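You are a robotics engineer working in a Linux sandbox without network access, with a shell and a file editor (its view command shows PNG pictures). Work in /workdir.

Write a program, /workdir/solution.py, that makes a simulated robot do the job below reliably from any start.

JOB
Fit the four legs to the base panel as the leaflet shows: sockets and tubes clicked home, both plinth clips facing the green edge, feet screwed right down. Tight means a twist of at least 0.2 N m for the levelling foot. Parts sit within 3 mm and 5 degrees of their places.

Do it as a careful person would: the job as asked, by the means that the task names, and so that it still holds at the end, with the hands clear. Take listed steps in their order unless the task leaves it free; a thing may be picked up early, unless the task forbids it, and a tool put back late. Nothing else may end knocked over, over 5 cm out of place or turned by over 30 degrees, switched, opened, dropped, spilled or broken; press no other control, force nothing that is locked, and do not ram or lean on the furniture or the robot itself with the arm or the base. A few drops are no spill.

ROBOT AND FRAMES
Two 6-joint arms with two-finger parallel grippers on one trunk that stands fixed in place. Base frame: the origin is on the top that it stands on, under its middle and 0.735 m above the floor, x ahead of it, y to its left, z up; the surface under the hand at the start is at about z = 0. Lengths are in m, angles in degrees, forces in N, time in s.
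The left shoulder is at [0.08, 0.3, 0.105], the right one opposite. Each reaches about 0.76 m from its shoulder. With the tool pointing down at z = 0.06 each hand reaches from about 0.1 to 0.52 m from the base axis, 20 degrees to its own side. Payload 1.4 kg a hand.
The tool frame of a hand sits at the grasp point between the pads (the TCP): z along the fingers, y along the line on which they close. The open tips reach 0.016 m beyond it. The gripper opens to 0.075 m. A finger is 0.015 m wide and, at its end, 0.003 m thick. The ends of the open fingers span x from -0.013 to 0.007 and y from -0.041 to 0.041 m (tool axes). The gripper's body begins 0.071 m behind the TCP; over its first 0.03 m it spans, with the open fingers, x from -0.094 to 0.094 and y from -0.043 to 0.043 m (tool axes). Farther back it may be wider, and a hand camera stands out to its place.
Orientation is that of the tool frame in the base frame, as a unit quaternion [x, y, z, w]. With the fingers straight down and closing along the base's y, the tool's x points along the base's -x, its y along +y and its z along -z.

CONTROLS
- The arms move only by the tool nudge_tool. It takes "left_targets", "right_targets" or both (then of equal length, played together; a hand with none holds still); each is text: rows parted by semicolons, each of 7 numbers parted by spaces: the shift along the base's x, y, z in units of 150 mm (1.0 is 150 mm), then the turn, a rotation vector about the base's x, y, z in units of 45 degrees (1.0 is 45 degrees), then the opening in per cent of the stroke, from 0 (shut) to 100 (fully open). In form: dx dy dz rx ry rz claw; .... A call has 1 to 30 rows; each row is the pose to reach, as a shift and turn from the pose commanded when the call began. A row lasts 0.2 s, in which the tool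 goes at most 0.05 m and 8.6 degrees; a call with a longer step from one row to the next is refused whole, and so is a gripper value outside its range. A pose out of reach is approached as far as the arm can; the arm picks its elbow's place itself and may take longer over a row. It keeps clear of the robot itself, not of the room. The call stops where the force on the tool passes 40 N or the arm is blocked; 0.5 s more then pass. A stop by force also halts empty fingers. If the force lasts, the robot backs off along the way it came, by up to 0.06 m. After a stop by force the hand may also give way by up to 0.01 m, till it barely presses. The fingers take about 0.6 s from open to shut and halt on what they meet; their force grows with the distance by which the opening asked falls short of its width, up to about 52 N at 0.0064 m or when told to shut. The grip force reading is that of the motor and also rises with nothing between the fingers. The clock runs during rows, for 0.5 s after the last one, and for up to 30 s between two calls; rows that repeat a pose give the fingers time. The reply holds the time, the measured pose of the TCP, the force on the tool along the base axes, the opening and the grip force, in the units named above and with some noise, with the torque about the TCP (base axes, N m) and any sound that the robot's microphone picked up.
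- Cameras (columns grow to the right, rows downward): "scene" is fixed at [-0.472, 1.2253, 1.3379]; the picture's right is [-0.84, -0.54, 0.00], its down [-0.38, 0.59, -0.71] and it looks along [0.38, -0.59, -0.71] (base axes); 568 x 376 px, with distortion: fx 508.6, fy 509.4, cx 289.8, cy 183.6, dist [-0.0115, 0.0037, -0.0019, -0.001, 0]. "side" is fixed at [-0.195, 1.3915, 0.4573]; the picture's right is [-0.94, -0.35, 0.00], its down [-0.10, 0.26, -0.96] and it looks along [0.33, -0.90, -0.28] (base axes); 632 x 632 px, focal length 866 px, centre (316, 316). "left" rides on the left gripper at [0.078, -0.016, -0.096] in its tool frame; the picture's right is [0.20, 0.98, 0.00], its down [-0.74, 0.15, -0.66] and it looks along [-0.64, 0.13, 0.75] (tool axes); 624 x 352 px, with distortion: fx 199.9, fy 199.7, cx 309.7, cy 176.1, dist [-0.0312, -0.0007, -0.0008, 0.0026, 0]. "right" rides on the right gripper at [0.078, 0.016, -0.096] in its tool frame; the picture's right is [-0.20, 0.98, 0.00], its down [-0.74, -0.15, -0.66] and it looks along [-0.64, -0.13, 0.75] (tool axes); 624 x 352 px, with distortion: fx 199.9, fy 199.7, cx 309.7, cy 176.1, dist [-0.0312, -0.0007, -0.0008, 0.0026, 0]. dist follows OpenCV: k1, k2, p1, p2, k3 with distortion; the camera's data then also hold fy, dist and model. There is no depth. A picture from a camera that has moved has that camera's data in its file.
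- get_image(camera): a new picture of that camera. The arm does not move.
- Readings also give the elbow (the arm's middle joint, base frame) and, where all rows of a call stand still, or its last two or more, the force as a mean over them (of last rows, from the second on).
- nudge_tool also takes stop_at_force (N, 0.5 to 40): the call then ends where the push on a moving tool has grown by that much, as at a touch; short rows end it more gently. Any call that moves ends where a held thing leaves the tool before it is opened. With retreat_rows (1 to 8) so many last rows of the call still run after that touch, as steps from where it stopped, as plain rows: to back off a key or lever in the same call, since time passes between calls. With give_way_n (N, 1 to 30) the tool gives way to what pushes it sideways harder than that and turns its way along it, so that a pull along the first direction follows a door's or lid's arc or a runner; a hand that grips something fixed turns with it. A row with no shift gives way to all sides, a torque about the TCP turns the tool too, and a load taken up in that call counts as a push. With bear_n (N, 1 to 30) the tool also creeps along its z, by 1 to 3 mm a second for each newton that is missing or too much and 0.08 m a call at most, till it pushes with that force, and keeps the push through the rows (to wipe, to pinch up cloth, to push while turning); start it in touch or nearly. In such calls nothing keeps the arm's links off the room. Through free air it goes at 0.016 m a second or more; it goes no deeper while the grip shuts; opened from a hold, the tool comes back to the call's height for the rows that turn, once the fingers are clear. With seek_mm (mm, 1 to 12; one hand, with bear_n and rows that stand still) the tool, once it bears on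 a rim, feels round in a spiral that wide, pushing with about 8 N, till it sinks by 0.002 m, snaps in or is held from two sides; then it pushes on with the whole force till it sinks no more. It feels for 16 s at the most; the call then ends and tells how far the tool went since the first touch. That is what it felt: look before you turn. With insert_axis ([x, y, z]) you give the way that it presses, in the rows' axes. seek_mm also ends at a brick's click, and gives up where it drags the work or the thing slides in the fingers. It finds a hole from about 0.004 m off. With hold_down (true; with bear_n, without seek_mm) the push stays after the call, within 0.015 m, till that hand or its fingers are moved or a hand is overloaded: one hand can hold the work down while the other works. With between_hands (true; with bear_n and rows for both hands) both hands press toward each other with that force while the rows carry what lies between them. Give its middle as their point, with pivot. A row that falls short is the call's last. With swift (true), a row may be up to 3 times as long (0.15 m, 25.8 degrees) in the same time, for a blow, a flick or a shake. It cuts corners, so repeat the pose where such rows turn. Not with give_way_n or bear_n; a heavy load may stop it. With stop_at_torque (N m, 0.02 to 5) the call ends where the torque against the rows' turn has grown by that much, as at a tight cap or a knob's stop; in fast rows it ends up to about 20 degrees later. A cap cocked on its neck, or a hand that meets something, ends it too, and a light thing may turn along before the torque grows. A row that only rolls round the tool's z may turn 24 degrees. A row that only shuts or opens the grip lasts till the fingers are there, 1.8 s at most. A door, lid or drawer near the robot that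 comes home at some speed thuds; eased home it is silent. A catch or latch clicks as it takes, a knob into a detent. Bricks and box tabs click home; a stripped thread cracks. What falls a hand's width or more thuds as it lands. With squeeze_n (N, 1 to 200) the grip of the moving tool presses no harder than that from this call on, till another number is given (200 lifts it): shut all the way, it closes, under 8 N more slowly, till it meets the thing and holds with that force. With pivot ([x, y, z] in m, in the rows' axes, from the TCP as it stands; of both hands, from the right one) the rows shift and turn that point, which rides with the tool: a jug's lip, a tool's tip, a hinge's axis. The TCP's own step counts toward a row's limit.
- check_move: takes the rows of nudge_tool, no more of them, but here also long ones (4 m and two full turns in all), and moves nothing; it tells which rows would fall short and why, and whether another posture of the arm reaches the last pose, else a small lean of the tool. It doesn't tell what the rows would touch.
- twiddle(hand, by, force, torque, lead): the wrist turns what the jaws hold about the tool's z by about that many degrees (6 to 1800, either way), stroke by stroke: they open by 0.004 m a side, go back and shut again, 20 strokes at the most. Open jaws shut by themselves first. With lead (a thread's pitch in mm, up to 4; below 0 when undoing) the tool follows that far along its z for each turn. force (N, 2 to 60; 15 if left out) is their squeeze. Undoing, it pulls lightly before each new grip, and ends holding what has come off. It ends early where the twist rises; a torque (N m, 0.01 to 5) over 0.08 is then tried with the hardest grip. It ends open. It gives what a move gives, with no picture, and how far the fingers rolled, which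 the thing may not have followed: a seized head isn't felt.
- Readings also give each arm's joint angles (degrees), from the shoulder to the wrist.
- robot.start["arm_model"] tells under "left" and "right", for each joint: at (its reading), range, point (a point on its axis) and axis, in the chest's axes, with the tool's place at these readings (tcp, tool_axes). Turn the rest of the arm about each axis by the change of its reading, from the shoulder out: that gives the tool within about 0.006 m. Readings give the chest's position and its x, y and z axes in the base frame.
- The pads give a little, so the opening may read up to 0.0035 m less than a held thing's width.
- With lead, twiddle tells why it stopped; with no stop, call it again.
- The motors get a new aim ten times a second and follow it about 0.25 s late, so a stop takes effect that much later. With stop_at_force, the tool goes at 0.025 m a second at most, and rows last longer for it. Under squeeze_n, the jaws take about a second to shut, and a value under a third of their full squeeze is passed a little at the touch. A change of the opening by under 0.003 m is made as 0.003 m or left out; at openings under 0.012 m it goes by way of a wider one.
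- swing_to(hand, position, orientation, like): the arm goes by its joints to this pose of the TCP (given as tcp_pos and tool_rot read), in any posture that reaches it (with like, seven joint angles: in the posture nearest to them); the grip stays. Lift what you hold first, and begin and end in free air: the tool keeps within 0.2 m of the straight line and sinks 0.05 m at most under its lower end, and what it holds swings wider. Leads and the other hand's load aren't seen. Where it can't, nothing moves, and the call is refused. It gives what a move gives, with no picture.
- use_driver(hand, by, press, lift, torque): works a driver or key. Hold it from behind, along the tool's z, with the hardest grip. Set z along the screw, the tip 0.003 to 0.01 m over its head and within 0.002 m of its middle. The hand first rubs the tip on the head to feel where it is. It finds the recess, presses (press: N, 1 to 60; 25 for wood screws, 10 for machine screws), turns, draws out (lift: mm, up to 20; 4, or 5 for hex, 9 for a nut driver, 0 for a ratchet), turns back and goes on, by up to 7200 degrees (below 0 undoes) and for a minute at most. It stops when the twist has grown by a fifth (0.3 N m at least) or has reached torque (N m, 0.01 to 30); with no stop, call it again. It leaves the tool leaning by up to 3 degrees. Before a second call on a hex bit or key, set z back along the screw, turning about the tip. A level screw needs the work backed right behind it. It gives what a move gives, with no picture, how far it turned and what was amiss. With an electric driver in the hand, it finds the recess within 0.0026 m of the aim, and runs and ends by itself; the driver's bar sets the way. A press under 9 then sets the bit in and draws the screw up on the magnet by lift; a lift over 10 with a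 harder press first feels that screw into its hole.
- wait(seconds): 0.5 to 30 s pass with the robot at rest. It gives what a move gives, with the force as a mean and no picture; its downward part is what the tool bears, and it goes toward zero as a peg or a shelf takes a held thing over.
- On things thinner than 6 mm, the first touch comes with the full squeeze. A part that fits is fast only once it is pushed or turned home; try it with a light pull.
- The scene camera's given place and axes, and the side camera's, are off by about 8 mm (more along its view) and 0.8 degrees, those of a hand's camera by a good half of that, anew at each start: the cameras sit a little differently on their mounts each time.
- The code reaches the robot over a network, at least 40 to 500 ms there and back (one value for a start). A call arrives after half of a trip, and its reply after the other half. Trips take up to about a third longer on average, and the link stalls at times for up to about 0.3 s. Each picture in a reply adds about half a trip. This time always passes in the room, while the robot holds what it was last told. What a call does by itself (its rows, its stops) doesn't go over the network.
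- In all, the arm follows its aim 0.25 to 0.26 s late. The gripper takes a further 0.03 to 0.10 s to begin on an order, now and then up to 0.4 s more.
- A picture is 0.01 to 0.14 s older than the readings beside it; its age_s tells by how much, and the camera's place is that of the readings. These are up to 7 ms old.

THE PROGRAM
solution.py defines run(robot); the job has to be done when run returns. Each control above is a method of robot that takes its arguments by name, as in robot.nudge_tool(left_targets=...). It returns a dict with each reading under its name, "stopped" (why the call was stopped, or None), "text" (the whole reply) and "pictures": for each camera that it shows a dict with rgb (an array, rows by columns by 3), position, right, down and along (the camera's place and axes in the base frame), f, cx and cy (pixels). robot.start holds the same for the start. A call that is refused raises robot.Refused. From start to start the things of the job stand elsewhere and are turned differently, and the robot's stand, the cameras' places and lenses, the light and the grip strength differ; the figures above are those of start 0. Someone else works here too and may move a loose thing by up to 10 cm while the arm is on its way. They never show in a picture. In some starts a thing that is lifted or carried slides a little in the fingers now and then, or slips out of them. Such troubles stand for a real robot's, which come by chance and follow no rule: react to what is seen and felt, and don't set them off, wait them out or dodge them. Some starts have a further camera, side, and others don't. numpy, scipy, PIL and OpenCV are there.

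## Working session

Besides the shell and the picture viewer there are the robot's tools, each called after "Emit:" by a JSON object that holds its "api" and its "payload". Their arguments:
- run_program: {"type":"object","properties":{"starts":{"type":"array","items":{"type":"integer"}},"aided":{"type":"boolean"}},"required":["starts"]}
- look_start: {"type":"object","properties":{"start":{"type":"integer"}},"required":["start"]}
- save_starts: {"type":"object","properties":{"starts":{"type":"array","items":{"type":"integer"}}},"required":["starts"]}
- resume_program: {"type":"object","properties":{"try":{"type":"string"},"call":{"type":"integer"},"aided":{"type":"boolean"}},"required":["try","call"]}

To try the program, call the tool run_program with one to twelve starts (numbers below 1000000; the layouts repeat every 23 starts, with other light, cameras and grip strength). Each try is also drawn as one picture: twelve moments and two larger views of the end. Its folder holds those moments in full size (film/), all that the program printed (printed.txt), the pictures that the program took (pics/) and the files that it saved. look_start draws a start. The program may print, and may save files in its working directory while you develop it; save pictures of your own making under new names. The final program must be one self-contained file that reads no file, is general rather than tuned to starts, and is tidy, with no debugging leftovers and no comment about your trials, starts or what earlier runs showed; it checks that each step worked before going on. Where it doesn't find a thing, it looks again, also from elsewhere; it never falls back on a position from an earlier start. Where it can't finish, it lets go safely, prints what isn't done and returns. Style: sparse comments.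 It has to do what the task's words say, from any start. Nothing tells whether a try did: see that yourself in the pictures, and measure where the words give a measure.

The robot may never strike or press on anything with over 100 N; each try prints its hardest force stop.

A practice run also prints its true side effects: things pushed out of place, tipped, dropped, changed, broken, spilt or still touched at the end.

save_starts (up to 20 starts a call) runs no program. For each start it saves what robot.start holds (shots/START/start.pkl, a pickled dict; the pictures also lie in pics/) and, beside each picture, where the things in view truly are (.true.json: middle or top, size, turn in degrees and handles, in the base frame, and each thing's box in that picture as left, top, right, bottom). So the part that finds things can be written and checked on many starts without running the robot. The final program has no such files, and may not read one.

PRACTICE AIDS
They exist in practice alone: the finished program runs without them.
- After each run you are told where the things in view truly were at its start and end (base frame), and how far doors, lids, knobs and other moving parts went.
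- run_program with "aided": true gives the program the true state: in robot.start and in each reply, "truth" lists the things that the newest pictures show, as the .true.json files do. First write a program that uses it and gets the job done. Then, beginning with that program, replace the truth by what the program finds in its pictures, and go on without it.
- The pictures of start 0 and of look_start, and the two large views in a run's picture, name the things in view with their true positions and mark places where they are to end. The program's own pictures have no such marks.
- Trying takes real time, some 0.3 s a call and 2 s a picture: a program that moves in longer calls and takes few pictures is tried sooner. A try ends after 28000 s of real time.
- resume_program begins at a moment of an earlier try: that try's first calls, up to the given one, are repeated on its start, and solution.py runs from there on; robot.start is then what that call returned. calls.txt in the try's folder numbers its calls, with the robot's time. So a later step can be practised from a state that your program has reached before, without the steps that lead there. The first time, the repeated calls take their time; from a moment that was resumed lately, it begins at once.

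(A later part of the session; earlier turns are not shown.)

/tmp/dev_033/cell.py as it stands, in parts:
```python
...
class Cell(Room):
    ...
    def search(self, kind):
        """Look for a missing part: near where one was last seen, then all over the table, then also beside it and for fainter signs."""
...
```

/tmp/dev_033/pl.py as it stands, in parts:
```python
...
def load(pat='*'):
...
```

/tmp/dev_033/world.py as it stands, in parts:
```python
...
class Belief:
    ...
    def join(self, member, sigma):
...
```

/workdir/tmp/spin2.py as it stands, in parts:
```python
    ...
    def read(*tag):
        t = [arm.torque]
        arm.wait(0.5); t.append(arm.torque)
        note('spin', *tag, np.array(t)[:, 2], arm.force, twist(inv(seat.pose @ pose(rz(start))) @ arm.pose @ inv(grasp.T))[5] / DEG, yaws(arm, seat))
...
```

Emit:
{"api": "run_program", "payload": {"starts": [127,128,129,130,131,132,133,134,135,136,137,138], "aided": false}}

```text
start 127: the program ran to its end; ended at 2305 s after 1314 calls; force stops 0; side effects: none; picture: runs/033_start127/film.png
truly, at the start (base frame, m): plinth clip middle [0.539, 0.444, 0.009], turned 131.0 degrees; plinth clip middle [0.573, -0.125, 0.009], turned -12.0 degrees; leg socket middle [0.314, 0.476, 0.022], turned -175.0 degrees; leg tube middle [0.192, 0.454, 0.017], turned 51.0 degrees; levelling foot middle [0.65, 0.546, 0.021], turned 65.0 degrees; leg socket middle [0.168, -0.061, 0.028], turned -91.0 degrees; leg tube middle [0.09, -0.108, 0.017], turned 158.0 degrees; levelling foot middle [0.238, -0.161, 0.021], turned -171.0 degrees; leg socket middle [0.425, 0.374, 0.028], turned -127.0 degrees; leg tube middle [0.304, 0.595, 0.017], turned -171.0 degrees; levelling foot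 middle [0.475, 0.57, 0.021], turned -22.0 degrees; leg socket middle [0.395, -0.042, 0.022], turned -160.0 degrees; leg tube middle [0.387, -0.166, 0.017], turned 113.0 degrees; levelling foot middle [0.493, -0.233, 0.021], turned -49.0 degrees; face plate middle [0.44, -0.375, 0.022], turned -90.0 degrees; plate rest middle [0.36, -0.375, 0.009], turned -90.0 degrees
truly, at the end (base frame, m): plinth clip middle [0.268, 0.25, 0.059], turned -91.0 degrees; plinth clip middle [0.268, 0.081, 0.059], turned -89.0 degrees; leg socket middle [0.274, 0.251, 0.028], turned 176.0 degrees; leg tube middle [0.274, 0.081, 0.077], turned -176.0 degrees; levelling foot middle [0.455, 0.081, 0.122], turned -20.0 degrees; leg socket middle [0.454, 0.251, 0.028], turned -133.0 degrees; leg tube middle [0.274, 0.251, 0.077], turned 164.0 degrees; levelling foot middle [0.455, 0.251, 0.122], turned -142.0 degrees; leg socket middle [0.454, 0.081, 0.028], turned 110.0 degrees; leg tube middle [0.455, 0.081, 0.077], turned 157.0 degrees; levelling foot middle [0.274, 0.251, 0.122], turned -9.0 degrees; leg socket middle [0.274, 0.081, 0.028], turned -134.0 degrees; leg tube middle [0.455, 0.251, 0.077], turned 6.0 degrees; levelling foot middle [0.274, 0.081, 0.122], turned 54.0 degrees; grid yoke middle [0.235, -0.375, 0.022], turned -90.0 degrees; long green tile middle [0.14, 0.754, 0.009], turned 0.0 degrees
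Tightened the front right foot with 0.42 N m.
Tightened the front left foot with 0.43 N m.
Tightened the back right foot with 0.43 N m.
Tightened the back left foot with 0.41 N m.
All four legs are fitted.

start 128: the program ran to its end; ended at 2108 s after 1326 calls; force stops 0; side effects: none; picture: runs/033_start128/film.png
truly, at the start (base frame, m): plinth clip middle [0.558, 0.436, 0.009], turned -87.0 degrees; plinth clip middle [0.531, -0.238, 0.009], turned 20.0 degrees; leg socket middle [0.151, 0.234, 0.022], turned -111.0 degrees; leg tube middle [0.274, 0.364, 0.017], turned 15.0 degrees; levelling foot middle [0.152, 0.369, 0.021], turned -1.0 degrees; leg socket middle [0.134, -0.14, 0.022], turned -44.0 degrees; leg tube middle [0.219, -0.334, 0.017], turned 17.0 degrees; levelling foot middle [0.363, -0.348, 0.021], turned -87.0 degrees; leg socket middle [0.462, 0.323, 0.022], turned -69.0 degrees; leg tube middle [0.345, 0.481, 0.017], turned 99.0 degrees; levelling foot middle [0.464, 0.481, 0.021], turned -65.0 degrees; leg socket middle [0.351, -0.134, 0.028], turned -95.0 degrees; leg tube middle [0.291, -0.251, 0.017], turned -179.0 degrees; levelling foot middle [0.47, -0.146, 0.021], turned 109.0 degrees; long green tile middle [0.14, 0.654, 0.009], turned 0.0 degrees; square cream tile middle [0.249, 0.654, 0.009], turned 0.0 degrees
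truly, at the end (base frame, m): plinth clip middle [0.267, 0.15, 0.059], turned -91.0 degrees; plinth clip middle [0.267, -0.02, 0.059], turned -92.0 degrees; leg socket middle [0.275, 0.15, 0.028], turned -157.0 degrees; leg tube middle [0.455, 0.15, 0.077], turned 10.0 degrees; levelling foot middle [0.274, 0.15, 0.122], turned 114.0 degrees; leg socket middle [0.274, -0.02, 0.028], turned -39.0 degrees; leg tube middle [0.274, -0.02, 0.077], turned -76.0 degrees; levelling foot middle [0.455, -0.02, 0.122], turned -141.0 degrees; leg socket middle [0.455, 0.15, 0.028], turned -171.0 degrees; leg tube middle [0.274, 0.15, 0.077], turned -159.0 degrees; levelling foot middle [0.455, 0.15, 0.122], turned -168.0 degrees; leg socket middle [0.454, -0.02, 0.028], turned -151.0 degrees; leg tube middle [0.455, -0.02, 0.077], turned 19.0 degrees; levelling foot middle [0.274, -0.02, 0.122], turned -168.0 degrees; long green tile middle [0.14, 0.654, 0.009], turned 0.0 degrees; grid yoke middle [0.235, -0.475, 0.022], turned -90.0 degrees
Tightened the front right foot with 0.38 N m.
Tightened the front left foot with 0.43 N m.
Tightened the back right foot with 0.33 N m.
Tightened the back left foot with 0.34 N m.
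All four legs are fitted.

start 129: the program ran to its end; ended at 2448 s after 1331 calls; force stops 0; side effects: none; picture: runs/033_start129/film.png
truly, at the start (base frame, m): plinth clip middle [0.626, 0.276, 0.009], turned -170.0 degrees; plinth clip middle [0.603, -0.284, 0.009], turned 112.0 degrees; leg socket middle [0.222, 0.164, 0.028], turned -77.0 degrees; leg tube middle [0.412, 0.281, 0.017], turned 124.0 degrees; levelling foot middle [0.215, 0.305, 0.021], turned -115.0 degrees; leg socket middle [0.115, -0.122, 0.022], turned -1.0 degrees; leg tube middle [0.203, -0.408, 0.017], turned 106.0 degrees; levelling foot middle [0.66, -0.379, 0.021], turned 43.0 degrees; leg socket middle [0.311, 0.185, 0.028], turned -77.0 degrees; leg tube middle [0.388, 0.405, 0.017], turned 146.0 degrees; levelling foot middle [0.443, 0.163, 0.021], turned 72.0 degrees; leg socket middle [0.46, -0.293, 0.028], turned -101.0 degrees; leg tube middle [0.321, -0.411, 0.017], turned 129.0 degrees; levelling foot middle [0.509, -0.391, 0.021], turned 113.0 degrees; grid yoke middle [0.235, -0.575, 0.022], turned -90.0 degrees; grid yoke middle [0.313, -0.575, 0.022], turned -90.0 degrees
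truly, at the end (base frame, m): plinth clip middle [0.269, 0.051, 0.059], turned -91.0 degrees; plinth clip middle [0.268, -0.12, 0.059], turned -91.0 degrees; leg socket middle [0.275, 0.051, 0.028], turned -83.0 degrees; leg tube middle [0.456, 0.05, 0.077], turned 147.0 degrees; levelling foot middle [0.275, 0.051, 0.122], turned -146.0 degrees; leg socket middle [0.274, -0.119, 0.028], turned -20.0 degrees; leg tube middle [0.274, -0.119, 0.077], turned 134.0 degrees; levelling foot middle [0.454, -0.12, 0.122], turned 30.0 degrees; leg socket middle [0.456, 0.05, 0.028], turned -93.0 degrees; leg tube middle [0.275, 0.051, 0.077], turned 68.0 degrees; levelling foot middle [0.456, 0.05, 0.122], turned 29.0 degrees; leg socket middle [0.454, -0.12, 0.028], turned -136.0 degrees; leg tube middle [0.454, -0.12, 0.077], turned -168.0 degrees; levelling foot middle [0.274, -0.119, 0.122], turned -152.0 degrees; long green tile middle [0.14, 0.554, 0.009], turned 0.0 degrees; long green tile middle [0.14, 0.623, 0.009], turned 0.0 degrees
Setback: the right arm stopped in row 8 (right hand): the held thing left the tool; the commanded pose is now the measured one
Tightened the front right foot with 0.40 N m.
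Tightened the front left foot with 0.38 N m.
Tightened the back right foot with 0.34 N m.
Tightened the back left foot with 0.30 N m.
All four legs are fitted.

start 130: the program ran to its end; ended at 2296 s after 1460 calls; force stops 0; side effects: none; picture: runs/033_start130/film.png
truly, at the start (base frame, m): plinth clip middle [0.365, 0.373, 0.009], turned 82.0 degrees; plinth clip middle [0.591, -0.166, 0.009], turned -17.0 degrees; leg socket middle [0.185, 0.352, 0.028], turned -83.0 degrees; leg tube middle [0.167, 0.483, 0.017], turned 164.0 degrees; levelling foot middle [0.524, 0.468, 0.021], turned 16.0 degrees; leg socket middle [0.237, -0.057, 0.022], turned -166.0 degrees; leg tube middle [0.069, -0.119, 0.017], turned -55.0 degrees; levelling foot middle [0.314, -0.247, 0.021], turned -157.0 degrees; leg socket middle [0.276, 0.364, 0.028], turned -83.0 degrees; leg tube middle [0.427, 0.546, 0.017], turned -5.0 degrees; levelling foot middle [0.642, 0.568, 0.021], turned -61.0 degrees; leg socket middle [0.421, -0.068, 0.028], turned -90.0 degrees; leg tube middle [0.271, -0.189, 0.017], turned -21.0 degrees; levelling foot middle [0.43, -0.209, 0.021], turned -127.0 degrees; face plate middle [0.44, -0.375, 0.022], turned -90.0 degrees; plate rest middle [0.36, -0.375, 0.009], turned -90.0 degrees
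truly, at the end (base frame, m): plinth clip middle [0.268, 0.25, 0.059], turned -92.0 degrees; plinth clip middle [0.267, 0.08, 0.059], turned -90.0 degrees; leg socket middle [0.275, 0.25, 0.028], turned -158.0 degrees; leg tube middle [0.274, 0.25, 0.077], turned 115.0 degrees; levelling foot middle [0.274, 0.25, 0.122], turned 34.0 degrees; leg socket middle [0.275, 0.08, 0.028], turned -160.0 degrees; leg tube middle [0.455, 0.08, 0.077], turned 80.0 degrees; levelling foot middle [0.455, 0.251, 0.122], turned -102.0 degrees; leg socket middle [0.455, 0.25, 0.028], turned 160.0 degrees; leg tube middle [0.455, 0.25, 0.077], turned 24.0 degrees; levelling foot middle [0.455, 0.08, 0.122], turned -158.0 degrees; leg socket middle [0.455, 0.08, 0.028], turned -100.0 degrees; leg tube middle [0.274, 0.08, 0.077], turned -157.0 degrees; levelling foot middle [0.274, 0.08, 0.122], turned -27.0 degrees; grid yoke middle [0.235, -0.375, 0.022], turned -90.0 degrees; socket block middle [0.227, 0.353, 0.009], turned -85.0 degrees
Setback: the left arm stopped in row 5 (left hand): the held thing left the tool; the commanded pose is now the measured one
Setback: the fingers do not get round the clip
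Tightened the front right foot with 0.39 N m.
Tightened the front left foot with 0.36 N m.
Tightened the back right foot with 0.35 N m.
Tightened the back left foot with 0.43 N m.
All four legs are fitted.

start 131: the program ran to its end; ended at 2161 s after 1310 calls; force stops 0; side effects: none; picture: runs/033_start131/film.png
truly, at the start (base frame, m): plinth clip middle [0.458, 0.427, 0.009], turned -112.0 degrees; plinth clip middle [0.514, -0.161, 0.009], turned -113.0 degrees; leg socket middle [0.206, 0.391, 0.028], turned -87.0 degrees; leg tube middle [0.247, 0.509, 0.017], turned 162.0 degrees; levelling foot middle [0.117, 0.472, 0.021], turned 109.0 degrees; leg socket middle [0.114, -0.005, 0.022], turned -4.0 degrees; leg tube middle [0.09, -0.115, 0.017], turned -178.0 degrees; levelling foot middle [0.63, -0.147, 0.021], turned -172.0 degrees; leg socket middle [0.298, 0.397, 0.028], turned -87.0 degrees; leg tube middle [0.415, 0.566, 0.017], turned -50.0 degrees; levelling foot middle [0.598, 0.54, 0.021], turned 91.0 degrees; leg socket middle [0.424, -0.03, 0.028], turned -79.0 degrees; leg tube middle [0.243, -0.192, 0.017], turned 81.0 degrees; levelling foot middle [0.415, -0.18, 0.021], turned -39.0 degrees; face plate middle [0.44, -0.375, 0.022], turned -90.0 degrees; plate rest middle [0.36, -0.375, 0.009], turned -90.0 degrees
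truly, at the end (base frame, m): plinth clip middle [0.268, 0.25, 0.059], turned -90.0 degrees; plinth clip middle [0.268, 0.08, 0.059], turned -91.0 degrees; leg socket middle [0.274, 0.25, 0.028], turned -142.0 degrees; leg tube middle [0.455, 0.25, 0.077], turned -57.0 degrees; levelling foot middle [0.455, 0.251, 0.122], turned 55.0 degrees; leg socket middle [0.455, 0.25, 0.028], turned -102.0 degrees; leg tube middle [0.455, 0.08, 0.077], turned 55.0 degrees; levelling foot middle [0.455, 0.08, 0.122], turned 136.0 degrees; leg socket middle [0.455, 0.08, 0.028], turned 121.0 degrees; leg tube middle [0.274, 0.25, 0.077], turned -159.0 degrees; levelling foot middle [0.274, 0.25, 0.122], turned 83.0 degrees; leg socket middle [0.275, 0.08, 0.028], turned -54.0 degrees; leg tube middle [0.275, 0.08, 0.077], turned 60.0 degrees; levelling foot middle [0.275, 0.08, 0.122], turned 57.0 degrees; grid yoke middle [0.235, -0.375, 0.022], turned -90.0 degrees; socket block middle [0.251, 0.393, 0.009], turned -87.0 degrees
Setback: the socket has moved
Tightened the front right foot with 0.46 N m.
Tightened the front left foot with 0.40 N m.
Tightened the back right foot with 0.31 N m.
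Setback: the left arm stopped in row 8 (left hand): the held thing left the tool; the commanded pose is now the measured one
Tightened the back left foot with 0.42 N m.
All four legs are fitted.

start 132: the program ran to its end; ended at 2604 s after 1330 calls; force stops 0; side effects: none; picture: runs/033_start132/film.png
truly, at the start (base frame, m): plinth clip middle [0.504, 0.438, 0.009], turned -9.0 degrees; plinth clip middle [0.578, -0.219, 0.009], turned 165.0 degrees; leg socket middle [0.172, 0.296, 0.022], turned 119.0 degrees; leg tube middle [0.147, 0.445, 0.017], turned -161.0 degrees; levelling foot middle [0.472, 0.296, 0.021], turned 130.0 degrees; leg socket middle [0.115, -0.151, 0.022], turned -69.0 degrees; leg tube middle [0.181, -0.238, 0.017], turned -9.0 degrees; levelling foot middle [0.165, -0.027, 0.021], turned 113.0 degrees; leg socket middle [0.356, 0.287, 0.028], turned -90.0 degrees; leg tube middle [0.357, 0.448, 0.017], turned -131.0 degrees; levelling foot middle [0.631, 0.39, 0.021], turned 55.0 degrees; leg socket middle [0.353, -0.138, 0.028], turned -92.0 degrees; leg tube middle [0.378, -0.288, 0.017], turned -152.0 degrees; levelling foot middle [0.562, -0.324, 0.021], turned -38.0 degrees; socket block middle [0.31, 0.287, 0.009], turned -90.0 degrees; face plate middle [0.44, -0.475, 0.022], turned -90.0 degrees
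truly, at the end (base frame, m): plinth clip middle [0.268, -0.019, 0.059], turned -90.0 degrees; plinth clip middle [0.268, 0.151, 0.059], turned -90.0 degrees; leg socket middle [0.275, 0.151, 0.028], turned -62.0 degrees; leg tube middle [0.275, 0.151, 0.077], turned 90.0 degrees; levelling foot middle [0.275, -0.019, 0.122], turned 117.0 degrees; leg socket middle [0.275, -0.019, 0.028], turned -59.0 degrees; leg tube middle [0.455, -0.02, 0.077], turned -155.0 degrees; levelling foot middle [0.275, 0.151, 0.122], turned 123.0 degrees; leg socket middle [0.455, 0.15, 0.028], turned 133.0 degrees; leg tube middle [0.455, 0.15, 0.077], turned 89.0 degrees; levelling foot middle [0.455, 0.15, 0.122], turned -63.0 degrees; leg socket middle [0.455, -0.02, 0.028], turned -174.0 degrees; leg tube middle [0.275, -0.019, 0.077], turned -60.0 degrees; levelling foot middle [0.455, -0.02, 0.122], turned -32.0 degrees; long green tile middle [0.14, 0.654, 0.009], turned 0.0 degrees; grid yoke middle [0.235, -0.475, 0.022], turned -90.0 degrees
Tightened the front right foot with 0.40 N m.
Tightened the front left foot with 0.40 N m.
Tightened the back right foot with 0.34 N m.
Tightened the back left foot with 0.38 N m.
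All four legs are fitted.

start 133: the program ran to its end; ended at 2284 s after 1349 calls; force stops 0; side effects: none; picture: runs/033_start133/film.png
truly, at the start (base frame, m): plinth clip middle [0.45, 0.387, 0.009], turned 101.0 degrees; plinth clip middle [0.599, -0.317, 0.009], turned -153.0 degrees; leg socket middle [0.291, 0.251, 0.022], turned -169.0 degrees; leg tube middle [0.2, 0.412, 0.017], turned -104.0 degrees; levelling foot middle [0.579, 0.446, 0.021], turned 113.0 degrees; leg socket middle [0.206, -0.127, 0.028], turned -103.0 degrees; leg tube middle [0.262, -0.309, 0.017], turned 12.0 degrees; levelling foot middle [0.492, -0.251, 0.021], turned 149.0 degrees; leg socket middle [0.448, 0.292, 0.028], turned -73.0 degrees; leg tube middle [0.331, 0.445, 0.017], turned 164.0 degrees; levelling foot middle [0.655, 0.343, 0.021], turned -177.0 degrees; leg socket middle [0.296, -0.147, 0.028], turned -103.0 degrees; leg tube middle [0.45, -0.345, 0.017], turned -179.0 degrees; levelling foot middle [0.377, -0.25, 0.021], turned 45.0 degrees; square cream tile middle [0.249, 0.654, 0.009], turned 0.0 degrees; long green tile middle [0.14, 0.654, 0.009], turned 0.0 degrees
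truly, at the end (base frame, m): plinth clip middle [0.267, -0.02, 0.059], turned -91.0 degrees; plinth clip middle [0.268, 0.15, 0.059], turned 90.0 degrees; leg socket middle [0.454, -0.02, 0.028], turned 73.0 degrees; leg tube middle [0.455, 0.15, 0.077], turned 12.0 degrees; levelling foot middle [0.275, 0.151, 0.122], turned 140.0 degrees; leg socket middle [0.275, 0.151, 0.028], turned -56.0 degrees; leg tube middle [0.274, -0.019, 0.077], turned 168.0 degrees; levelling foot middle [0.454, -0.019, 0.122], turned 131.0 degrees; leg socket middle [0.455, 0.15, 0.028], turned -179.0 degrees; leg tube middle [0.275, 0.151, 0.077], turned 83.0 degrees; levelling foot middle [0.455, 0.15, 0.122], turned 115.0 degrees; leg socket middle [0.274, -0.019, 0.028], turned -85.0 degrees; leg tube middle [0.454, -0.019, 0.077], turned 67.0 degrees; levelling foot middle [0.274, -0.019, 0.122], turned 151.0 degrees; long green tile middle [0.14, 0.654, 0.009], turned 0.0 degrees; grid yoke middle [0.235, -0.475, 0.022], turned -90.0 degrees
Setback: the right arm stopped in row 10 (right hand): the held thing left the tool; the commanded pose is now the measured one
Tightened the front right foot with 0.40 N m.
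Tightened the front left foot with 0.34 N m.
Tightened the back right foot with 0.38 N m.
Tightened the back left foot with 0.37 N m.
All four legs are fitted.

start 134: the program ran to its end; ended at 2234 s after 1287 calls; force stops 0; side effects: none; picture: runs/033_start134/film.png
truly, at the start (base frame, m): plinth clip middle [0.454, 0.536, 0.009], turned -130.0 degrees; plinth clip middle [0.55, -0.245, 0.009], turned 125.0 degrees; leg socket middle [0.184, 0.357, 0.028], turned -77.0 degrees; leg tube middle [0.235, 0.453, 0.054], turned -89.0 degrees; levelling foot middle [0.301, 0.592, 0.021], turned -57.0 degrees; leg socket middle [0.293, -0.023, 0.028], turned -105.0 degrees; leg tube middle [0.185, -0.137, 0.017], turned -72.0 degrees; levelling foot middle [0.506, -0.112, 0.021], turned 16.0 degrees; leg socket middle [0.4, 0.37, 0.022], turned 39.0 degrees; leg tube middle [0.439, 0.471, 0.017], turned -8.0 degrees; levelling foot middle [0.596, 0.482, 0.021], turned -118.0 degrees; leg socket middle [0.382, -0.046, 0.028], turned -105.0 degrees; leg tube middle [0.295, -0.184, 0.054], turned -53.0 degrees; levelling foot middle [0.421, -0.244, 0.021], turned -74.0 degrees; face plate middle [0.44, -0.375, 0.022], turned -90.0 degrees; plate rest middle [0.36, -0.375, 0.009], turned -90.0 degrees
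truly, at the end (base frame, m): plinth clip middle [0.268, 0.25, 0.059], turned -90.0 degrees; plinth clip middle [0.268, 0.08, 0.059], turned -90.0 degrees; leg socket middle [0.275, 0.25, 0.028], turned -157.0 degrees; leg tube middle [0.275, 0.25, 0.077], turned -142.0 degrees; levelling foot middle [0.455, 0.25, 0.122], turned -174.0 degrees; leg socket middle [0.275, 0.08, 0.028], turned -89.0 degrees; leg tube middle [0.455, 0.08, 0.077], turned 55.0 degrees; levelling foot middle [0.275, 0.25, 0.122], turned 110.0 degrees; leg socket middle [0.455, 0.25, 0.028], turned -95.0 degrees; leg tube middle [0.275, 0.08, 0.077], turned -27.0 degrees; levelling foot middle [0.455, 0.08, 0.122], turned 147.0 degrees; leg socket middle [0.455, 0.08, 0.028], turned -129.0 degrees; leg tube middle [0.455, 0.25, 0.077], turned -65.0 degrees; levelling foot middle [0.275, 0.08, 0.122], turned 22.0 degrees; grid yoke middle [0.235, -0.375, 0.022], turned -90.0 degrees; socket block middle [0.229, 0.367, 0.009], turned -77.0 degrees
Tightened the front right foot with 0.41 N m.
Tightened the front left foot with 0.42 N m.
Tightened the back right foot with 0.35 N m.
Tightened the back left foot with 0.50 N m.
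All four legs are fitted.

start 135: the program ran to its end; ended at 2564 s after 1277 calls; force stops 0; side effects: none; picture: runs/033_start135/film.png
truly, at the start (base frame, m): plinth clip middle [0.528, 0.53, 0.009], turned -14.0 degrees; plinth clip middle [0.51, -0.248, 0.009], turned -65.0 degrees; leg socket middle [0.133, 0.402, 0.022], turned -18.0 degrees; leg tube middle [0.18, 0.516, 0.017], turned -32.0 degrees; levelling foot middle [0.385, 0.485, 0.021], turned 166.0 degrees; leg socket middle [0.124, 0.055, 0.022], turned -112.0 degrees; leg tube middle [0.261, -0.15, 0.017], turned 138.0 degrees; levelling foot middle [0.61, -0.113, 0.021], turned 58.0 degrees; leg socket middle [0.444, 0.39, 0.028], turned -89.0 degrees; leg tube middle [0.282, 0.538, 0.017], turned 91.0 degrees; levelling foot middle [0.405, 0.606, 0.021], turned 161.0 degrees; leg socket middle [0.385, -0.026, 0.028], turned -91.0 degrees; leg tube middle [0.384, -0.176, 0.017], turned -52.0 degrees; levelling foot middle [0.286, -0.248, 0.021], turned -177.0 degrees; face plate middle [0.44, -0.375, 0.022], turned -90.0 degrees; plate rest middle [0.36, -0.375, 0.009], turned -90.0 degrees
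truly, at the end (base frame, m): plinth clip middle [0.268, 0.25, 0.059], turned -90.0 degrees; plinth clip middle [0.267, 0.08, 0.059], turned -91.0 degrees; leg socket middle [0.274, 0.08, 0.028], turned -103.0 degrees; leg tube middle [0.274, 0.08, 0.077], turned -163.0 degrees; levelling foot middle [0.455, 0.25, 0.122], turned 95.0 degrees; leg socket middle [0.455, 0.25, 0.028], turned -138.0 degrees; leg tube middle [0.455, 0.25, 0.077], turned 11.0 degrees; levelling foot middle [0.454, 0.079, 0.122], turned 21.0 degrees; leg socket middle [0.275, 0.25, 0.028], turned -108.0 degrees; leg tube middle [0.275, 0.25, 0.077], turned -151.0 degrees; levelling foot middle [0.275, 0.25, 0.122], turned 159.0 degrees; leg socket middle [0.454, 0.079, 0.028], turned -102.0 degrees; leg tube middle [0.454, 0.079, 0.077], turned -147.0 degrees; levelling foot middle [0.274, 0.08, 0.122], turned -108.0 degrees; grid yoke middle [0.235, -0.375, 0.022], turned -90.0 degrees; long green tile middle [0.14, 0.754, 0.009], turned 0.0 degrees
Tightened the front right foot with 0.35 N m.
Tightened the front left foot with 0.34 N m.
Tightened the back right foot with 0.32 N m.
Tightened the back left foot with 0.43 N m.
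All four legs are fitted.

start 136: the program ran to its end; ended at 2300 s after 1392 calls; force stops 0; side effects: none; picture: runs/033_start136/film.png
truly, at the start (base frame, m): plinth clip middle [0.374, 0.617, 0.009], turned -123.0 degrees; plinth clip middle [0.65, -0.194, 0.009], turned -74.0 degrees; leg socket middle [0.261, 0.366, 0.022], turned 140.0 degrees; leg tube middle [0.106, 0.501, 0.017], turned -4.0 degrees; levelling foot middle [0.16, 0.379, 0.021], turned 47.0 degrees; leg socket middle [0.167, -0.075, 0.022], turned -13.0 degrees; leg tube middle [0.155, -0.154, 0.017], turned -15.0 degrees; levelling foot middle [0.561, -0.127, 0.021], turned 98.0 degrees; leg socket middle [0.409, 0.384, 0.028], turned -82.0 degrees; leg tube middle [0.326, 0.513, 0.017], turned 34.0 degrees; levelling foot middle [0.467, 0.478, 0.021], turned -158.0 degrees; leg socket middle [0.315, -0.026, 0.028], turned -78.0 degrees; leg tube middle [0.303, -0.203, 0.017], turned -38.0 degrees; levelling foot middle [0.448, -0.117, 0.021], turned -167.0 degrees; face plate middle [0.44, -0.375, 0.022], turned -90.0 degrees; plate rest middle [0.36, -0.375, 0.009], turned -90.0 degrees
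truly, at the end (base frame, m): plinth clip middle [0.268, 0.251, 0.059], turned -91.0 degrees; plinth clip middle [0.267, 0.08, 0.059], turned -90.0 degrees; leg socket middle [0.275, 0.251, 0.028], turned 149.0 degrees; leg tube middle [0.455, 0.25, 0.077], turned 117.0 degrees; levelling foot middle [0.274, 0.081, 0.122], turned -15.0 degrees; leg socket middle [0.274, 0.081, 0.028], turned -66.0 degrees; leg tube middle [0.274, 0.081, 0.077], turned -54.0 degrees; levelling foot middle [0.455, 0.08, 0.122], turned -35.0 degrees; leg socket middle [0.455, 0.25, 0.028], turned 129.0 degrees; leg tube middle [0.275, 0.251, 0.077], turned 116.0 degrees; levelling foot middle [0.455, 0.25, 0.122], turned 95.0 degrees; leg socket middle [0.454, 0.08, 0.028], turned 174.0 degrees; leg tube middle [0.455, 0.08, 0.077], turned 95.0 degrees; levelling foot middle [0.274, 0.251, 0.122], turned -114.0 degrees; grid yoke middle [0.235, -0.375, 0.022], turned -90.0 degrees; long green tile middle [0.14, 0.754, 0.009], turned 0.0 degrees
Tightened the front right foot with 0.42 N m.
Tightened the front left foot with 0.34 N m.
Tightened the back right foot with 0.31 N m.
Tightened the back left foot with 0.35 N m.
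All four legs are fitted.

start 137: the program ran to its end; ended at 5898 s after 3656 calls; force stops 0; side effects: none; picture: runs/033_start137/film.png
truly, at the start (base frame, m): plinth clip middle [0.525, 0.4, 0.009], turned -89.0 degrees; plinth clip middle [0.558, -0.257, 0.009], turned -39.0 degrees; leg socket middle [0.144, 0.332, 0.022], turned -81.0 degrees; leg tube middle [0.265, 0.397, 0.017], turned -56.0 degrees; levelling foot middle [0.469, 0.308, 0.021], turned 101.0 degrees; leg socket middle [0.114, 0.015, 0.022], turned -99.0 degrees; leg tube middle [0.187, -0.241, 0.017], turned -114.0 degrees; levelling foot middle [0.408, -0.239, 0.021], turned -113.0 degrees; leg socket middle [0.274, 0.255, 0.028], turned -112.0 degrees; leg tube middle [0.394, 0.374, 0.017], turned 171.0 degrees; levelling foot middle [0.177, 0.457, 0.021], turned 157.0 degrees; leg socket middle [0.438, -0.133, 0.022], turned -87.0 degrees; leg tube middle [0.287, -0.291, 0.017], turned -127.0 degrees; levelling foot middle [0.462, -0.346, 0.021], turned -53.0 degrees; socket block middle [0.231, 0.272, 0.009], turned -112.0 degrees; socket block middle [0.336, -0.142, 0.009], turned -87.0 degrees
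truly, at the end (base frame, m): plinth clip middle [0.269, 0.149, 0.059], turned -90.0 degrees; plinth clip middle [0.268, -0.021, 0.059], turned -92.0 degrees; leg socket middle [0.276, 0.149, 0.028], turned 142.0 degrees; leg tube middle [0.456, 0.149, 0.077], turned 110.0 degrees; levelling foot middle [0.365, 0.067, 0.039], turned 16.0 degrees; leg socket middle [0.276, -0.021, 0.028], turned -110.0 degrees; leg tube middle [0.276, 0.149, 0.077], turned -140.0 degrees; levelling foot middle [0.456, -0.021, 0.123], turned -20.0 degrees; leg socket middle [0.456, 0.149, 0.028], turned -109.0 degrees; leg tube middle [0.276, -0.021, 0.077], turned 59.0 degrees; levelling foot middle [0.276, 0.149, 0.122], turned 93.0 degrees; leg socket middle [0.456, -0.021, 0.028], turned 9.0 degrees; leg tube middle [0.456, -0.021, 0.078], turned 153.0 degrees; levelling foot middle [0.276, -0.021, 0.122], turned 56.0 degrees; long green tile middle [0.14, 0.654, 0.009], turned 0.0 degrees; grid yoke middle [0.235, -0.475, 0.022], turned -90.0 degrees
Setback: the right arm fell short
Setback: the right arm stopped in row 4 (right hand): the held thing left the tool; the commanded pose is now the measured one
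Setback: the left arm fell short
Tightened the front right foot with 0.44 N m.
Tightened the front left foot with 0.35 N m.
Setback: the back right foot turns but does not get tight
Setback: the back right foot turns but does not get tight
Setback: the back right foot turns but does not get tight
Setback: the back right foot turns but does not get tight
Setback: the foot does not go in
Setback: the foot does not go in
Setback: the foot does not go in
Setback: the foot does not go in
Setback: the foot does not go in
Setback: the foot does not go in
Stopped: the foot does not go in
Not done: the back right foot, the back left foot

start 138: the program ran to its end; ended at 2296 s after 1364 calls; force stops 0; side effects: none; picture: runs/033_start138/film.png
truly, at the start (base frame, m): plinth clip middle [0.351, 0.487, 0.009], turned -33.0 degrees; plinth clip middle [0.627, -0.196, 0.009], turned 88.0 degrees; leg socket middle [0.166, 0.35, 0.022], turned 145.0 degrees; leg tube middle [0.216, 0.5, 0.054], turned -90.0 degrees; levelling foot middle [0.465, 0.459, 0.021], turned -166.0 degrees; leg socket middle [0.297, -0.042, 0.028], turned -81.0 degrees; leg tube middle [0.158, -0.148, 0.017], turned -139.0 degrees; levelling foot middle [0.428, -0.16, 0.021], turned 67.0 degrees; leg socket middle [0.312, 0.351, 0.028], turned -87.0 degrees; leg tube middle [0.281, 0.477, 0.017], turned -89.0 degrees; levelling foot middle [0.307, 0.617, 0.021], turned 45.0 degrees; leg socket middle [0.388, -0.028, 0.028], turned -81.0 degrees; leg tube middle [0.342, -0.229, 0.017], turned 179.0 degrees; levelling foot middle [0.15, -0.044, 0.021], turned 121.0 degrees; face plate middle [0.44, -0.375, 0.022], turned -90.0 degrees; plate rest middle [0.36, -0.375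, 0.009], turned -90.0 degrees
truly, at the end (base frame, m): plinth clip middle [0.268, 0.25, 0.059], turned -92.0 degrees; plinth clip middle [0.268, 0.08, 0.059], turned -90.0 degrees; leg socket middle [0.454, 0.08, 0.028], turned -80.0 degrees; leg tube middle [0.275, 0.25, 0.077], turned -150.0 degrees; levelling foot middle [0.454, 0.08, 0.122], turned 168.0 degrees; leg socket middle [0.455, 0.25, 0.028], turned -107.0 degrees; leg tube middle [0.455, 0.25, 0.077], turned 30.0 degrees; levelling foot middle [0.274, 0.08, 0.122], turned 143.0 degrees; leg socket middle [0.275, 0.25, 0.028], turned -121.0 degrees; leg tube middle [0.274, 0.08, 0.077], turned -171.0 degrees; levelling foot middle [0.455, 0.25, 0.122], turned -42.0 degrees; leg socket middle [0.274, 0.08, 0.028], turned -61.0 degrees; leg tube middle [0.454, 0.08, 0.077], turned 134.0 degrees; levelling foot middle [0.275, 0.25, 0.122], turned -114.0 degrees; grid yoke middle [0.235, -0.375, 0.022], turned -90.0 degrees; socket block middle [0.265, 0.349, 0.009], turned -87.0 degrees
Tightened the front right foot with 0.40 N m.
Tightened the front left foot with 0.34 N m.
Tightened the back right foot with 0.36 N m.
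Tightened the back left foot with 0.42 N m.
All four legs are fitted.
```

```bash
cd /workdir/runs; ls 033_start137 | head; ls 033_start137/pics | wc -l; ls 033_start137/pics | sed -n 1,12p; awk '{print $4}' 033_start137/calls.txt | sort | uniq -c; sed -n 200,210p 033_start137/calls.txt; cat 033_start137/pics/$(ls 033_start137/pics | grep json | sed -n 20p) | head -c 900; grep -v "s \(nudge_tool\|wait\|get_image\|swing_to\)$" 033_start137/calls.txt | head
```

```text
calls.txt
film
film.png
pics
printed.txt
solution.py
890
000_left.json
000_left.png
000_right.json
000_right.png
000_scene.json
000_scene.png
000_side.json
000_side.png
008_left.json
008_left.png
012_left.json
012_left.png
    441 get_image
   2507 nudge_tool
      6 swing_to
    702 wait
200 374.3 s nudge_tool
201 375.7 s wait
202 376.0 s get_image
203 380.5 s nudge_tool
204 381.9 s wait
205 383.3 s wait
206 383.7 s get_image
207 390.3 s nudge_tool
208 391.6 s wait
209 393.0 s wait
210 393.4 s get_image
{"position": [0.3586, -0.1311, 0.1781], "right": [0.1264, 0.9869, 0.1003], "down": [0.7034, -0.1605, 0.6924], "along": [0.6995, -0.017, -0.7144], "f": 199.9, "cx": 309.7, "cy": 176.1, "fy": 199.7, "dist": [-0.0312, -0.0007, -0.0008, 0.0026, 0], "model": "radial", "age_s": 0.045}
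```

View /workdir/runs/033_start137/film.png

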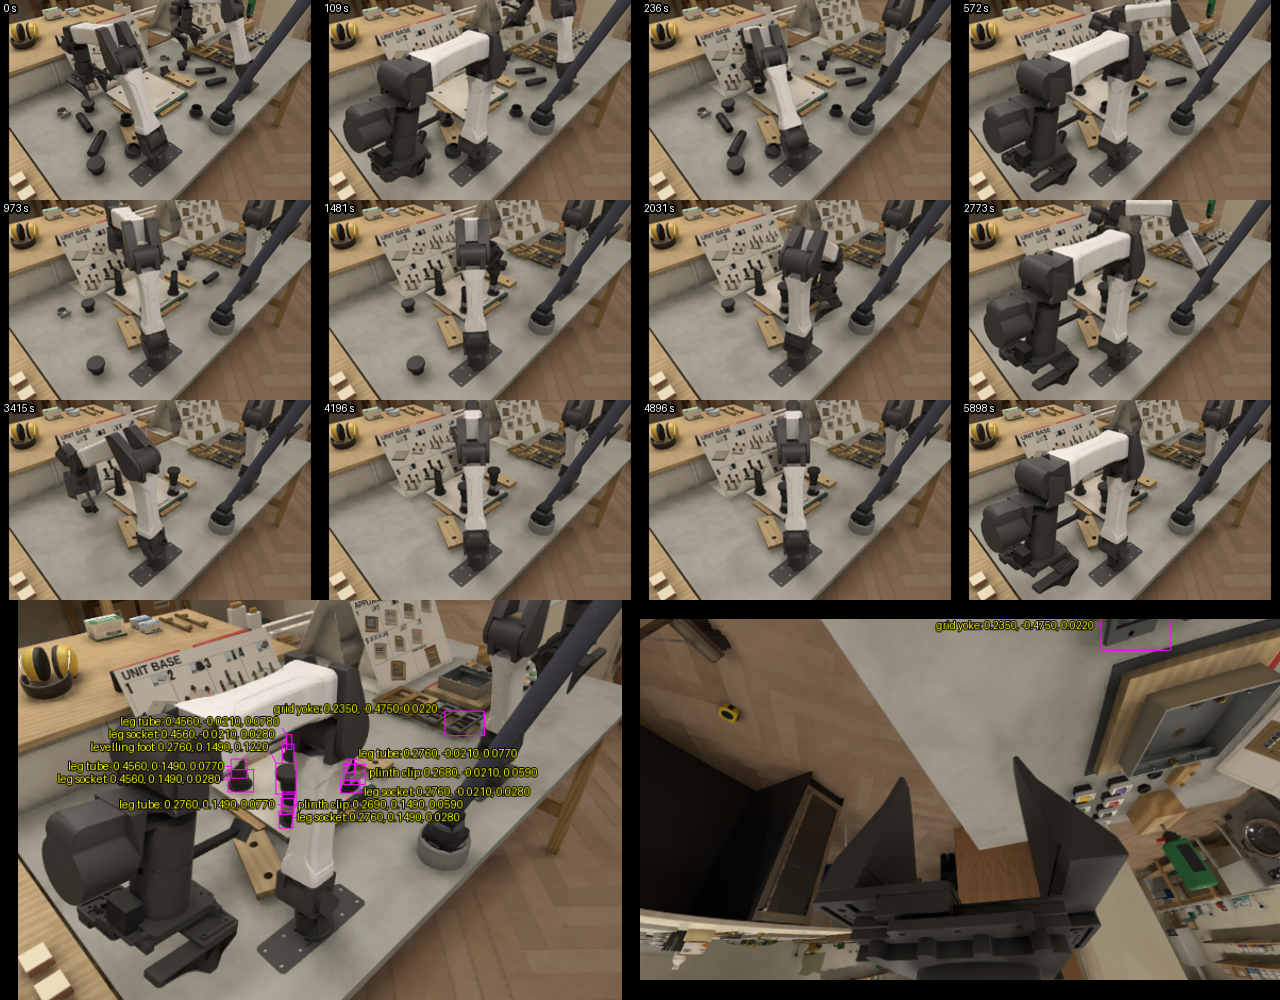

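```bash
cd /workdir/runs/033_start137; python3 - <<'E'
import glob,json,numpy as np
calls=[l.split() for l in open('calls.txt')]
for p in sorted(glob.glob('pics/*.json'),key=lambda p:int(p[5:].split('_')[0])):
    n=int(p[5:].split('_')[0])
    if 200<n<620:
        j=json.load(open(p));P=np.array(j['position']);a=np.array(j['along'])
        print(n,p.split('_')[1][0],calls[n-1][1],P.round(2),(P+a*0.12).round(2),sep=' ',end=' | ' if n%2 else '\n')
E
```

```text
210 l 393.4 [0.21 0.05 0.18] [ 0.28 -0.01  0.1 ]
218 r 405.4 [0.07 0.2  0.18] [0.14 0.26 0.1 ]
235 l 432.1 [0.18 0.34 0.27] [0.21 0.39 0.16] | 238 l 437.8 [0.17 0.45 0.28] [0.14 0.47 0.17]
242 l 449.0 [0.22 0.22 0.32] [0.28 0.24 0.22]
247 l 458.9 [0.16 0.29 0.2 ] [0.16 0.36 0.1 ] | 251 l 464.3 [0.15 0.29 0.14] [0.16 0.36 0.04] | 256 l 472.0 [0.15 0.29 0.18] [0.16 0.36 0.07]
259 l 479.5 [0.21 0.22 0.15] [0.28 0.15 0.08] | 263 l 484.3 [0.21 0.22 0.13] [0.28 0.15 0.07] | 266 l 487.5 [0.21 0.22 0.13] [0.28 0.15 0.06]
280 l 513.3 [0.2  0.23 0.16] [0.27 0.16 0.1 ]
286 r 527.0 [ 0.19 -0.4   0.08] [ 0.27 -0.31  0.07]
291 r 543.3 [ 0.21 -0.38  0.03] [ 0.29 -0.3   0.02] | 297 r 561.0 [ 0.2  -0.38  0.06] [ 0.29 -0.3   0.05] | 301 r 566.4 [ 0.44 -0.02  0.24] [ 0.45 -0.01  0.12] | 304 r 570.4 [ 0.44 -0.02  0.24] [ 0.45 -0.01  0.12]
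310 r 581.5 [ 0.44 -0.02  0.24] [ 0.45 -0.01  0.12]
325 r 615.3 [ 0.42 -0.01  0.25] [ 0.43 -0.    0.13] | 329 r 621.1 [ 0.37 -0.07  0.16] [0.37 0.03 0.11] | 336 l 633.4 [0.35 0.05 0.16] [0.44 0.08 0.09]
341 r 638.4 [ 0.33 -0.    0.21] [ 0.44 -0.02  0.17] | 346 r 648.1 [ 0.34 -0.01  0.16] [ 0.45 -0.02  0.12]
361 r 684.2 [ 0.33 -0.01  0.21] [ 0.44 -0.02  0.17] | 367 l 692.6 [0.25 0.41 0.2 ] [0.28 0.39 0.08] | 371 l 697.5 [0.24 0.42 0.14] [0.27 0.39 0.03] | 376 l 706.8 [0.25 0.42 0.18] [0.27 0.39 0.06]
380 l 712.9 [0.41 0.26 0.08] [0.46 0.16 0.12]
383 l 717.4 [0.41 0.26 0.07] [0.46 0.16 0.11] | 387 l 730.8 [0.41 0.26 0.07] [0.46 0.15 0.11] | 399 l 746.2 [0.4  0.29 0.08] [0.45 0.19 0.12] | 405 r 758.8 [ 0.17 -0.32  0.17] [ 0.19 -0.25  0.08] | 409 r 763.5 [ 0.16 -0.32  0.12] [ 0.19 -0.25  0.03] | 415 r 771.0 [ 0.16 -0.32  0.15] [ 0.19 -0.25  0.06] | 425 r 790.7 [ 0.25 -0.21  0.29] [ 0.29 -0.18  0.18] | 429 r 797.1 [ 0.24 -0.25  0.3 ] [ 0.27 -0.3   0.2 ] | 433 r 816.4 [ 0.2  -0.13  0.34] [ 0.26 -0.13  0.24] | 438 l 823.2 [0.25 0.38 0.09] [0.37 0.38 0.07]
442 l 834.9 [0.27 0.38 0.04] [0.39 0.37 0.02]
448 l 845.7 [0.27 0.38 0.07] [0.39 0.37 0.05]
451 l 848.9 [ 0.29 -0.01  0.25] [ 0.28 -0.01  0.13] | 455 l 868.2 [ 0.29 -0.01  0.23] [ 0.28 -0.01  0.12] | 459 l 880.2 [ 0.29 -0.01  0.23] [ 0.28 -0.01  0.12] | 465 l 896.5 [ 0.29 -0.01  0.23] [ 0.28 -0.01  0.11] | 480 l 929.5 [0.31 0.   0.25] [0.29 0.01 0.13]
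485 l 936.7 [ 0.16 -0.06  0.1 ] [ 0.11 -0.16  0.08] | 498 r 960.1 [ 0.17 -0.18  0.3 ] [ 0.2  -0.18  0.19]
502 r 973.2 [ 0.25 -0.17  0.33] [ 0.29 -0.2   0.22]
505 r 979.8 [ 0.25 -0.17  0.33] [ 0.29 -0.2   0.22] | 513 l 989.9 [ 0.03 -0.16  0.18] [ 0.1  -0.16  0.08] | 522 r 1007.1 [ 0.2  -0.13  0.28] [ 0.25 -0.13  0.17]
526 r 1011.9 [ 0.1  -0.17  0.26] [ 0.11 -0.12  0.16]
531 r 1018.0 [ 0.17 -0.3   0.17] [ 0.19 -0.23  0.08] | 535 r 1023.4 [ 0.16 -0.3   0.12] [ 0.19 -0.23  0.03] | 540 r 1033.5 [ 0.17 -0.3   0.15] [ 0.19 -0.22  0.06]
544 r 1041.6 [ 0.24 -0.17  0.14] [ 0.23 -0.25  0.05]
552 r 1059.0 [ 0.24 -0.17  0.17] [ 0.22 -0.25  0.08]
560 l 1070.7 [ 0.22 -0.1   0.08] [ 0.23 -0.22  0.07]
565 l 1079.8 [ 0.22 -0.13  0.04] [ 0.23 -0.25  0.03] | 571 l 1086.5 [ 0.22 -0.12  0.06] [ 0.23 -0.24  0.05] | 575 l 1091.2 [0.29 0.16 0.25] [0.27 0.16 0.13] | 579 l 1097.6 [0.29 0.16 0.23] [0.27 0.16 0.11] | 582 l 1101.0 [0.29 0.16 0.23] [0.28 0.16 0.11]
586 l 1106.2 [0.29 0.16 0.23] [0.28 0.16 0.11]
601 l 1135.0 [0.29 0.18 0.25] [0.28 0.17 0.13] | 607 r 1143.3 [ 0.48 -0.34  0.12] [ 0.56 -0.26  0.08] | 611 r 1149.2 [ 0.48 -0.33  0.06] [ 0.56 -0.25  0.02] | 619 r 1161.6 [ 0.48 -0.33  0.09] [ 0.56 -0.25  0.05] | 
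```

```bash
cd /workdir/runs/033_start137; sed -n 308,362p calls.txt | tr '\n' ';'; echo; sed -n 386,400p calls.txt | tr '\n' ';'; echo; sed -n 464,481p calls.txt | tr '\n' ';'; echo;  sed -n 585,602p calls.txt | tr '\n' ';'; cd ..; python3 - <<'E'
import glob,re,collections
# the force at which tubes and sockets snapped, by run
out={}
for f in sorted(glob.glob('02[79]_start*/notes.txt')+glob.glob('032_start*/notes.txt')):
    L=open(f).read().split('\n');s=[];kind='?'
    for i,l in enumerate(L):
        m=re.search(r' reach \w+ (\w+)',l)
        if m: kind=m[1]
        if 'snap' in l and 'said' in l:
            n=L[i+1].split()
            s.append(kind[0]+(n[3] if n[2]=='push' else n[2]))
    print(f[:12],' '.join(s))
E
```

```text
308 577.7 s nudge_tool;309 579.6 s nudge_tool;310 581.5 s nudge_tool;311 583.1 s nudge_tool;312 586.5 s nudge_tool;313 588.1 s nudge_tool;314 590.2 s nudge_tool;315 591.6 s wait;316 593.0 s wait;317 593.3 s get_image;318 601.7 s nudge_tool;319 603.2 s nudge_tool;320 608.7 s nudge_tool;321 610.0 s wait;322 610.4 s get_image;323 612.6 s nudge_tool;324 613.9 s nudge_tool;325 615.3 s wait;326 615.6 s get_image;327 617.9 s nudge_tool;328 619.3 s wait;329 621.1 s nudge_tool;330 622.4 s wait;331 622.8 s get_image;332 628.5 s nudge_tool;333 629.9 s wait;334 631.2 s wait;335 631.6 s get_image;336 633.4 s nudge_tool;337 634.7 s wait;338 635.0 s get_image;339 636.6 s nudge_tool;340 637.9 s wait;341 638.4 s get_image;342 639.7 s nudge_tool;343 641.6 s nudge_tool;344 643.3 s nudge_tool;345 645.4 s nudge_tool;346 648.1 s nudge_tool;347 650.3 s nudge_tool;348 653.4 s nudge_tool;349 654.9 s nudge_tool;350 657.1 s nudge_tool;351 658.5 s wait;352 659.8 s wait;353 660.2 s get_image;354 670.8 s nudge_tool;355 676.3 s nudge_tool;356 677.7 s wait;357 679.1 s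 wait;358 679.4 s get_image;359 681.6 s nudge_tool;360 682.9 s nudge_tool;361 684.2 s wait;362 684.6 s get_image;
386 726.7 s nudge_tool;387 730.8 s nudge_tool;388 732.3 s wait;389 733.7 s wait;390 734.1 s get_image;391 736.4 s nudge_tool;392 737.7 s nudge_tool;393 739.1 s wait;394 739.4 s get_image;395 741.2 s nudge_tool;396 742.6 s wait;397 744.5 s nudge_tool;398 745.8 s wait;399 746.2 s get_image;400 752.6 s nudge_tool;
464 889.5 s nudge_tool;465 896.5 s nudge_tool;466 899.0 s nudge_tool;467 903.0 s nudge_tool;468 904.4 s wait;469 905.8 s wait;470 906.1 s get_image;471 909.1 s nudge_tool;472 910.5 s wait;473 911.9 s wait;474 912.2 s get_image;475 919.4 s nudge_tool;476 924.2 s nudge_tool;477 925.6 s wait;478 926.0 s get_image;479 928.3 s nudge_tool;480 929.5 s nudge_tool;481 930.9 s wait;
585 1104.1 s nudge_tool;586 1106.2 s nudge_tool;587 1107.8 s nudge_tool;588 1109.3 s nudge_tool;589 1110.7 s wait;590 1111.2 s get_image;591 1113.5 s nudge_tool;592 1114.9 s wait;593 1115.3 s get_image;594 1117.1 s nudge_tool;595 1119.8 s nudge_tool;596 1121.1 s wait;597 1122.5 s wait;598 1122.9 s get_image;599 1128.6 s nudge_tool;600 1130.1 s nudge_tool;601 1135.0 s nudge_tool;602 1136.4 s wait;027_start100 s22 s27 s17 s22 t18.7 t22 t32 t22
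027_start101 s22 s27 s27 s27 t27 t32 t27 t22
027_start102 s22 s32 s22 s22 t27 t24.98 t22 t27
027_start103 s27 s27 s22 s22 t27 t22 t17 t22
027_start104 s27 s27 s22 s27 t22 t27 t32 t17
027_start105 s27 s22 s17 s22 t29.6 t17 t27 t22
027_start106 s17 s22 s22 s22 t32 t22 t22 t22
027_start107 s22 s27 s22 s22 t17 t22 t22 t22
027_start108 s27 s27 s22 s22 t22 t32 t32 t22
027_start109 s22 s27 s27 s32 t22 t24.3 t32 t36
027_start110 s27 s22 s22 s22 t20.9 t22 tfits t22
027_start122 s27 s27 s17 s32 t17 t27 t32 t32
029_start111 s32 s27 s22 s32 t27 t32 t32 t32
029_start112 s17 s22 s22 s17 t22 t27 t27 t27
029_start113 s22 s27 s27 s17 t17 t27 t32 t27
029_start114 s17 s17 s22 s17 t23.62 t22 t27 t27
029_start115 s22 s27 s27 s27 t27 t17 t27 t32
029_start116 s27 s27 s22 s32 t32 t22 t26.32 t36
029_start117 s27 s22 s17 s22 t27 t22 t17 t17
029_start118 s27 s27 s27 s22 t22 t32 t32 t27
029_start119 s17 s22 s17 s22 t27 t27 t22 t27
029_start120 s27 s17 s22 s22 t22 t22 t36 t17
029_start121 s27 s27 s22 s22 t27 t26.32 t32 t22
029_start123 s27 s22 s27 s32 t36 t22 t32 t32
032_start124 s22 s27 s27 s22 t21.45 t27 t27 t27
032_start125 s22 s22 s27 s27 t27 t22 t22 t27
032_start126 s27 s27 s27 s22 t22 t17 t27 t27
```

```bash
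cd /workdir/runs/033_start137; python3 - <<'E'
import glob,json,numpy as np
calls=[l.split() for l in open('calls.txt')]
gi=[int(c[0]) for c in calls if c[3]=='get_image']
P=[p for p in sorted(glob.glob('pics/*.json'),key=lambda p:int(p[5:].split('_')[0])) if not p.startswith('pics/000')]
m=dict(zip(gi,P))
line=''
for c in calls[275:365]:
    n=int(c[0]);dt=float(c[1])-float(calls[n-2][1])
    if n in m:
        j=json.load(open(m[n]));Q=np.array(j['position']);a=np.array(j['along'])
        print(line,'| #%d'%n,m[n][5:-5],(Q+a*0.12).round(3));line=''
    else: line+=' %s%.1f'%(c[3][0],dt)
E
```

```text
 n2.2 n1.5 n3.2 n1.5 n2.2 w1.3 w1.4 | #283 325_right [ 0.434 -0.003  0.132]
 n7.8 n1.5 w1.4 | #287 329_right [0.37  0.032 0.105]
 n7.6 n1.0 n6.0 w1.3 w1.4 | #293 336_left [0.44  0.078 0.095]
 n6.7 n6.5 w1.4 w1.3 | #298 341_right [ 0.438 -0.017  0.172]
 n2.2 n1.4 n1.4 w1.3 | #303 346_right [ 0.454 -0.022  0.12 ]
 n2.3 w1.3 n1.8 n2.3 n1.9 n1.9 n1.9 n1.6 n3.4 n1.6 n2.1 w1.4 w1.4 | #317 361_right [ 0.44  -0.022  0.172]
 n8.4 n1.5 n5.5 w1.3 | #322 367_left [0.275 0.386 0.085]
 n2.2 n1.3 w1.4 | #326 371_left [0.271 0.394 0.031]
 n2.3 w1.4 n1.8 w1.3 | #331 376_left [0.272 0.394 0.061]
 n5.7 w1.4 w1.3 | #335 380_left [0.46  0.158 0.12 ]
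 n1.8 w1.3 | #338 383_left [0.459 0.158 0.108]
 n1.6 w1.3 | #341 387_left [0.458 0.154 0.106]
 n1.3 n1.9 n1.7 n2.1 n2.7 n2.2 n3.1 n1.5 n2.2 w1.4 w1.3 | #353 399_left [0.447 0.186 0.119]
 n10.6 n5.5 w1.4 w1.4 | #358 405_right [ 0.193 -0.25   0.08 ]
 n2.2 n1.3 w1.3 | #362 409_right [ 0.19  -0.246  0.027]
```

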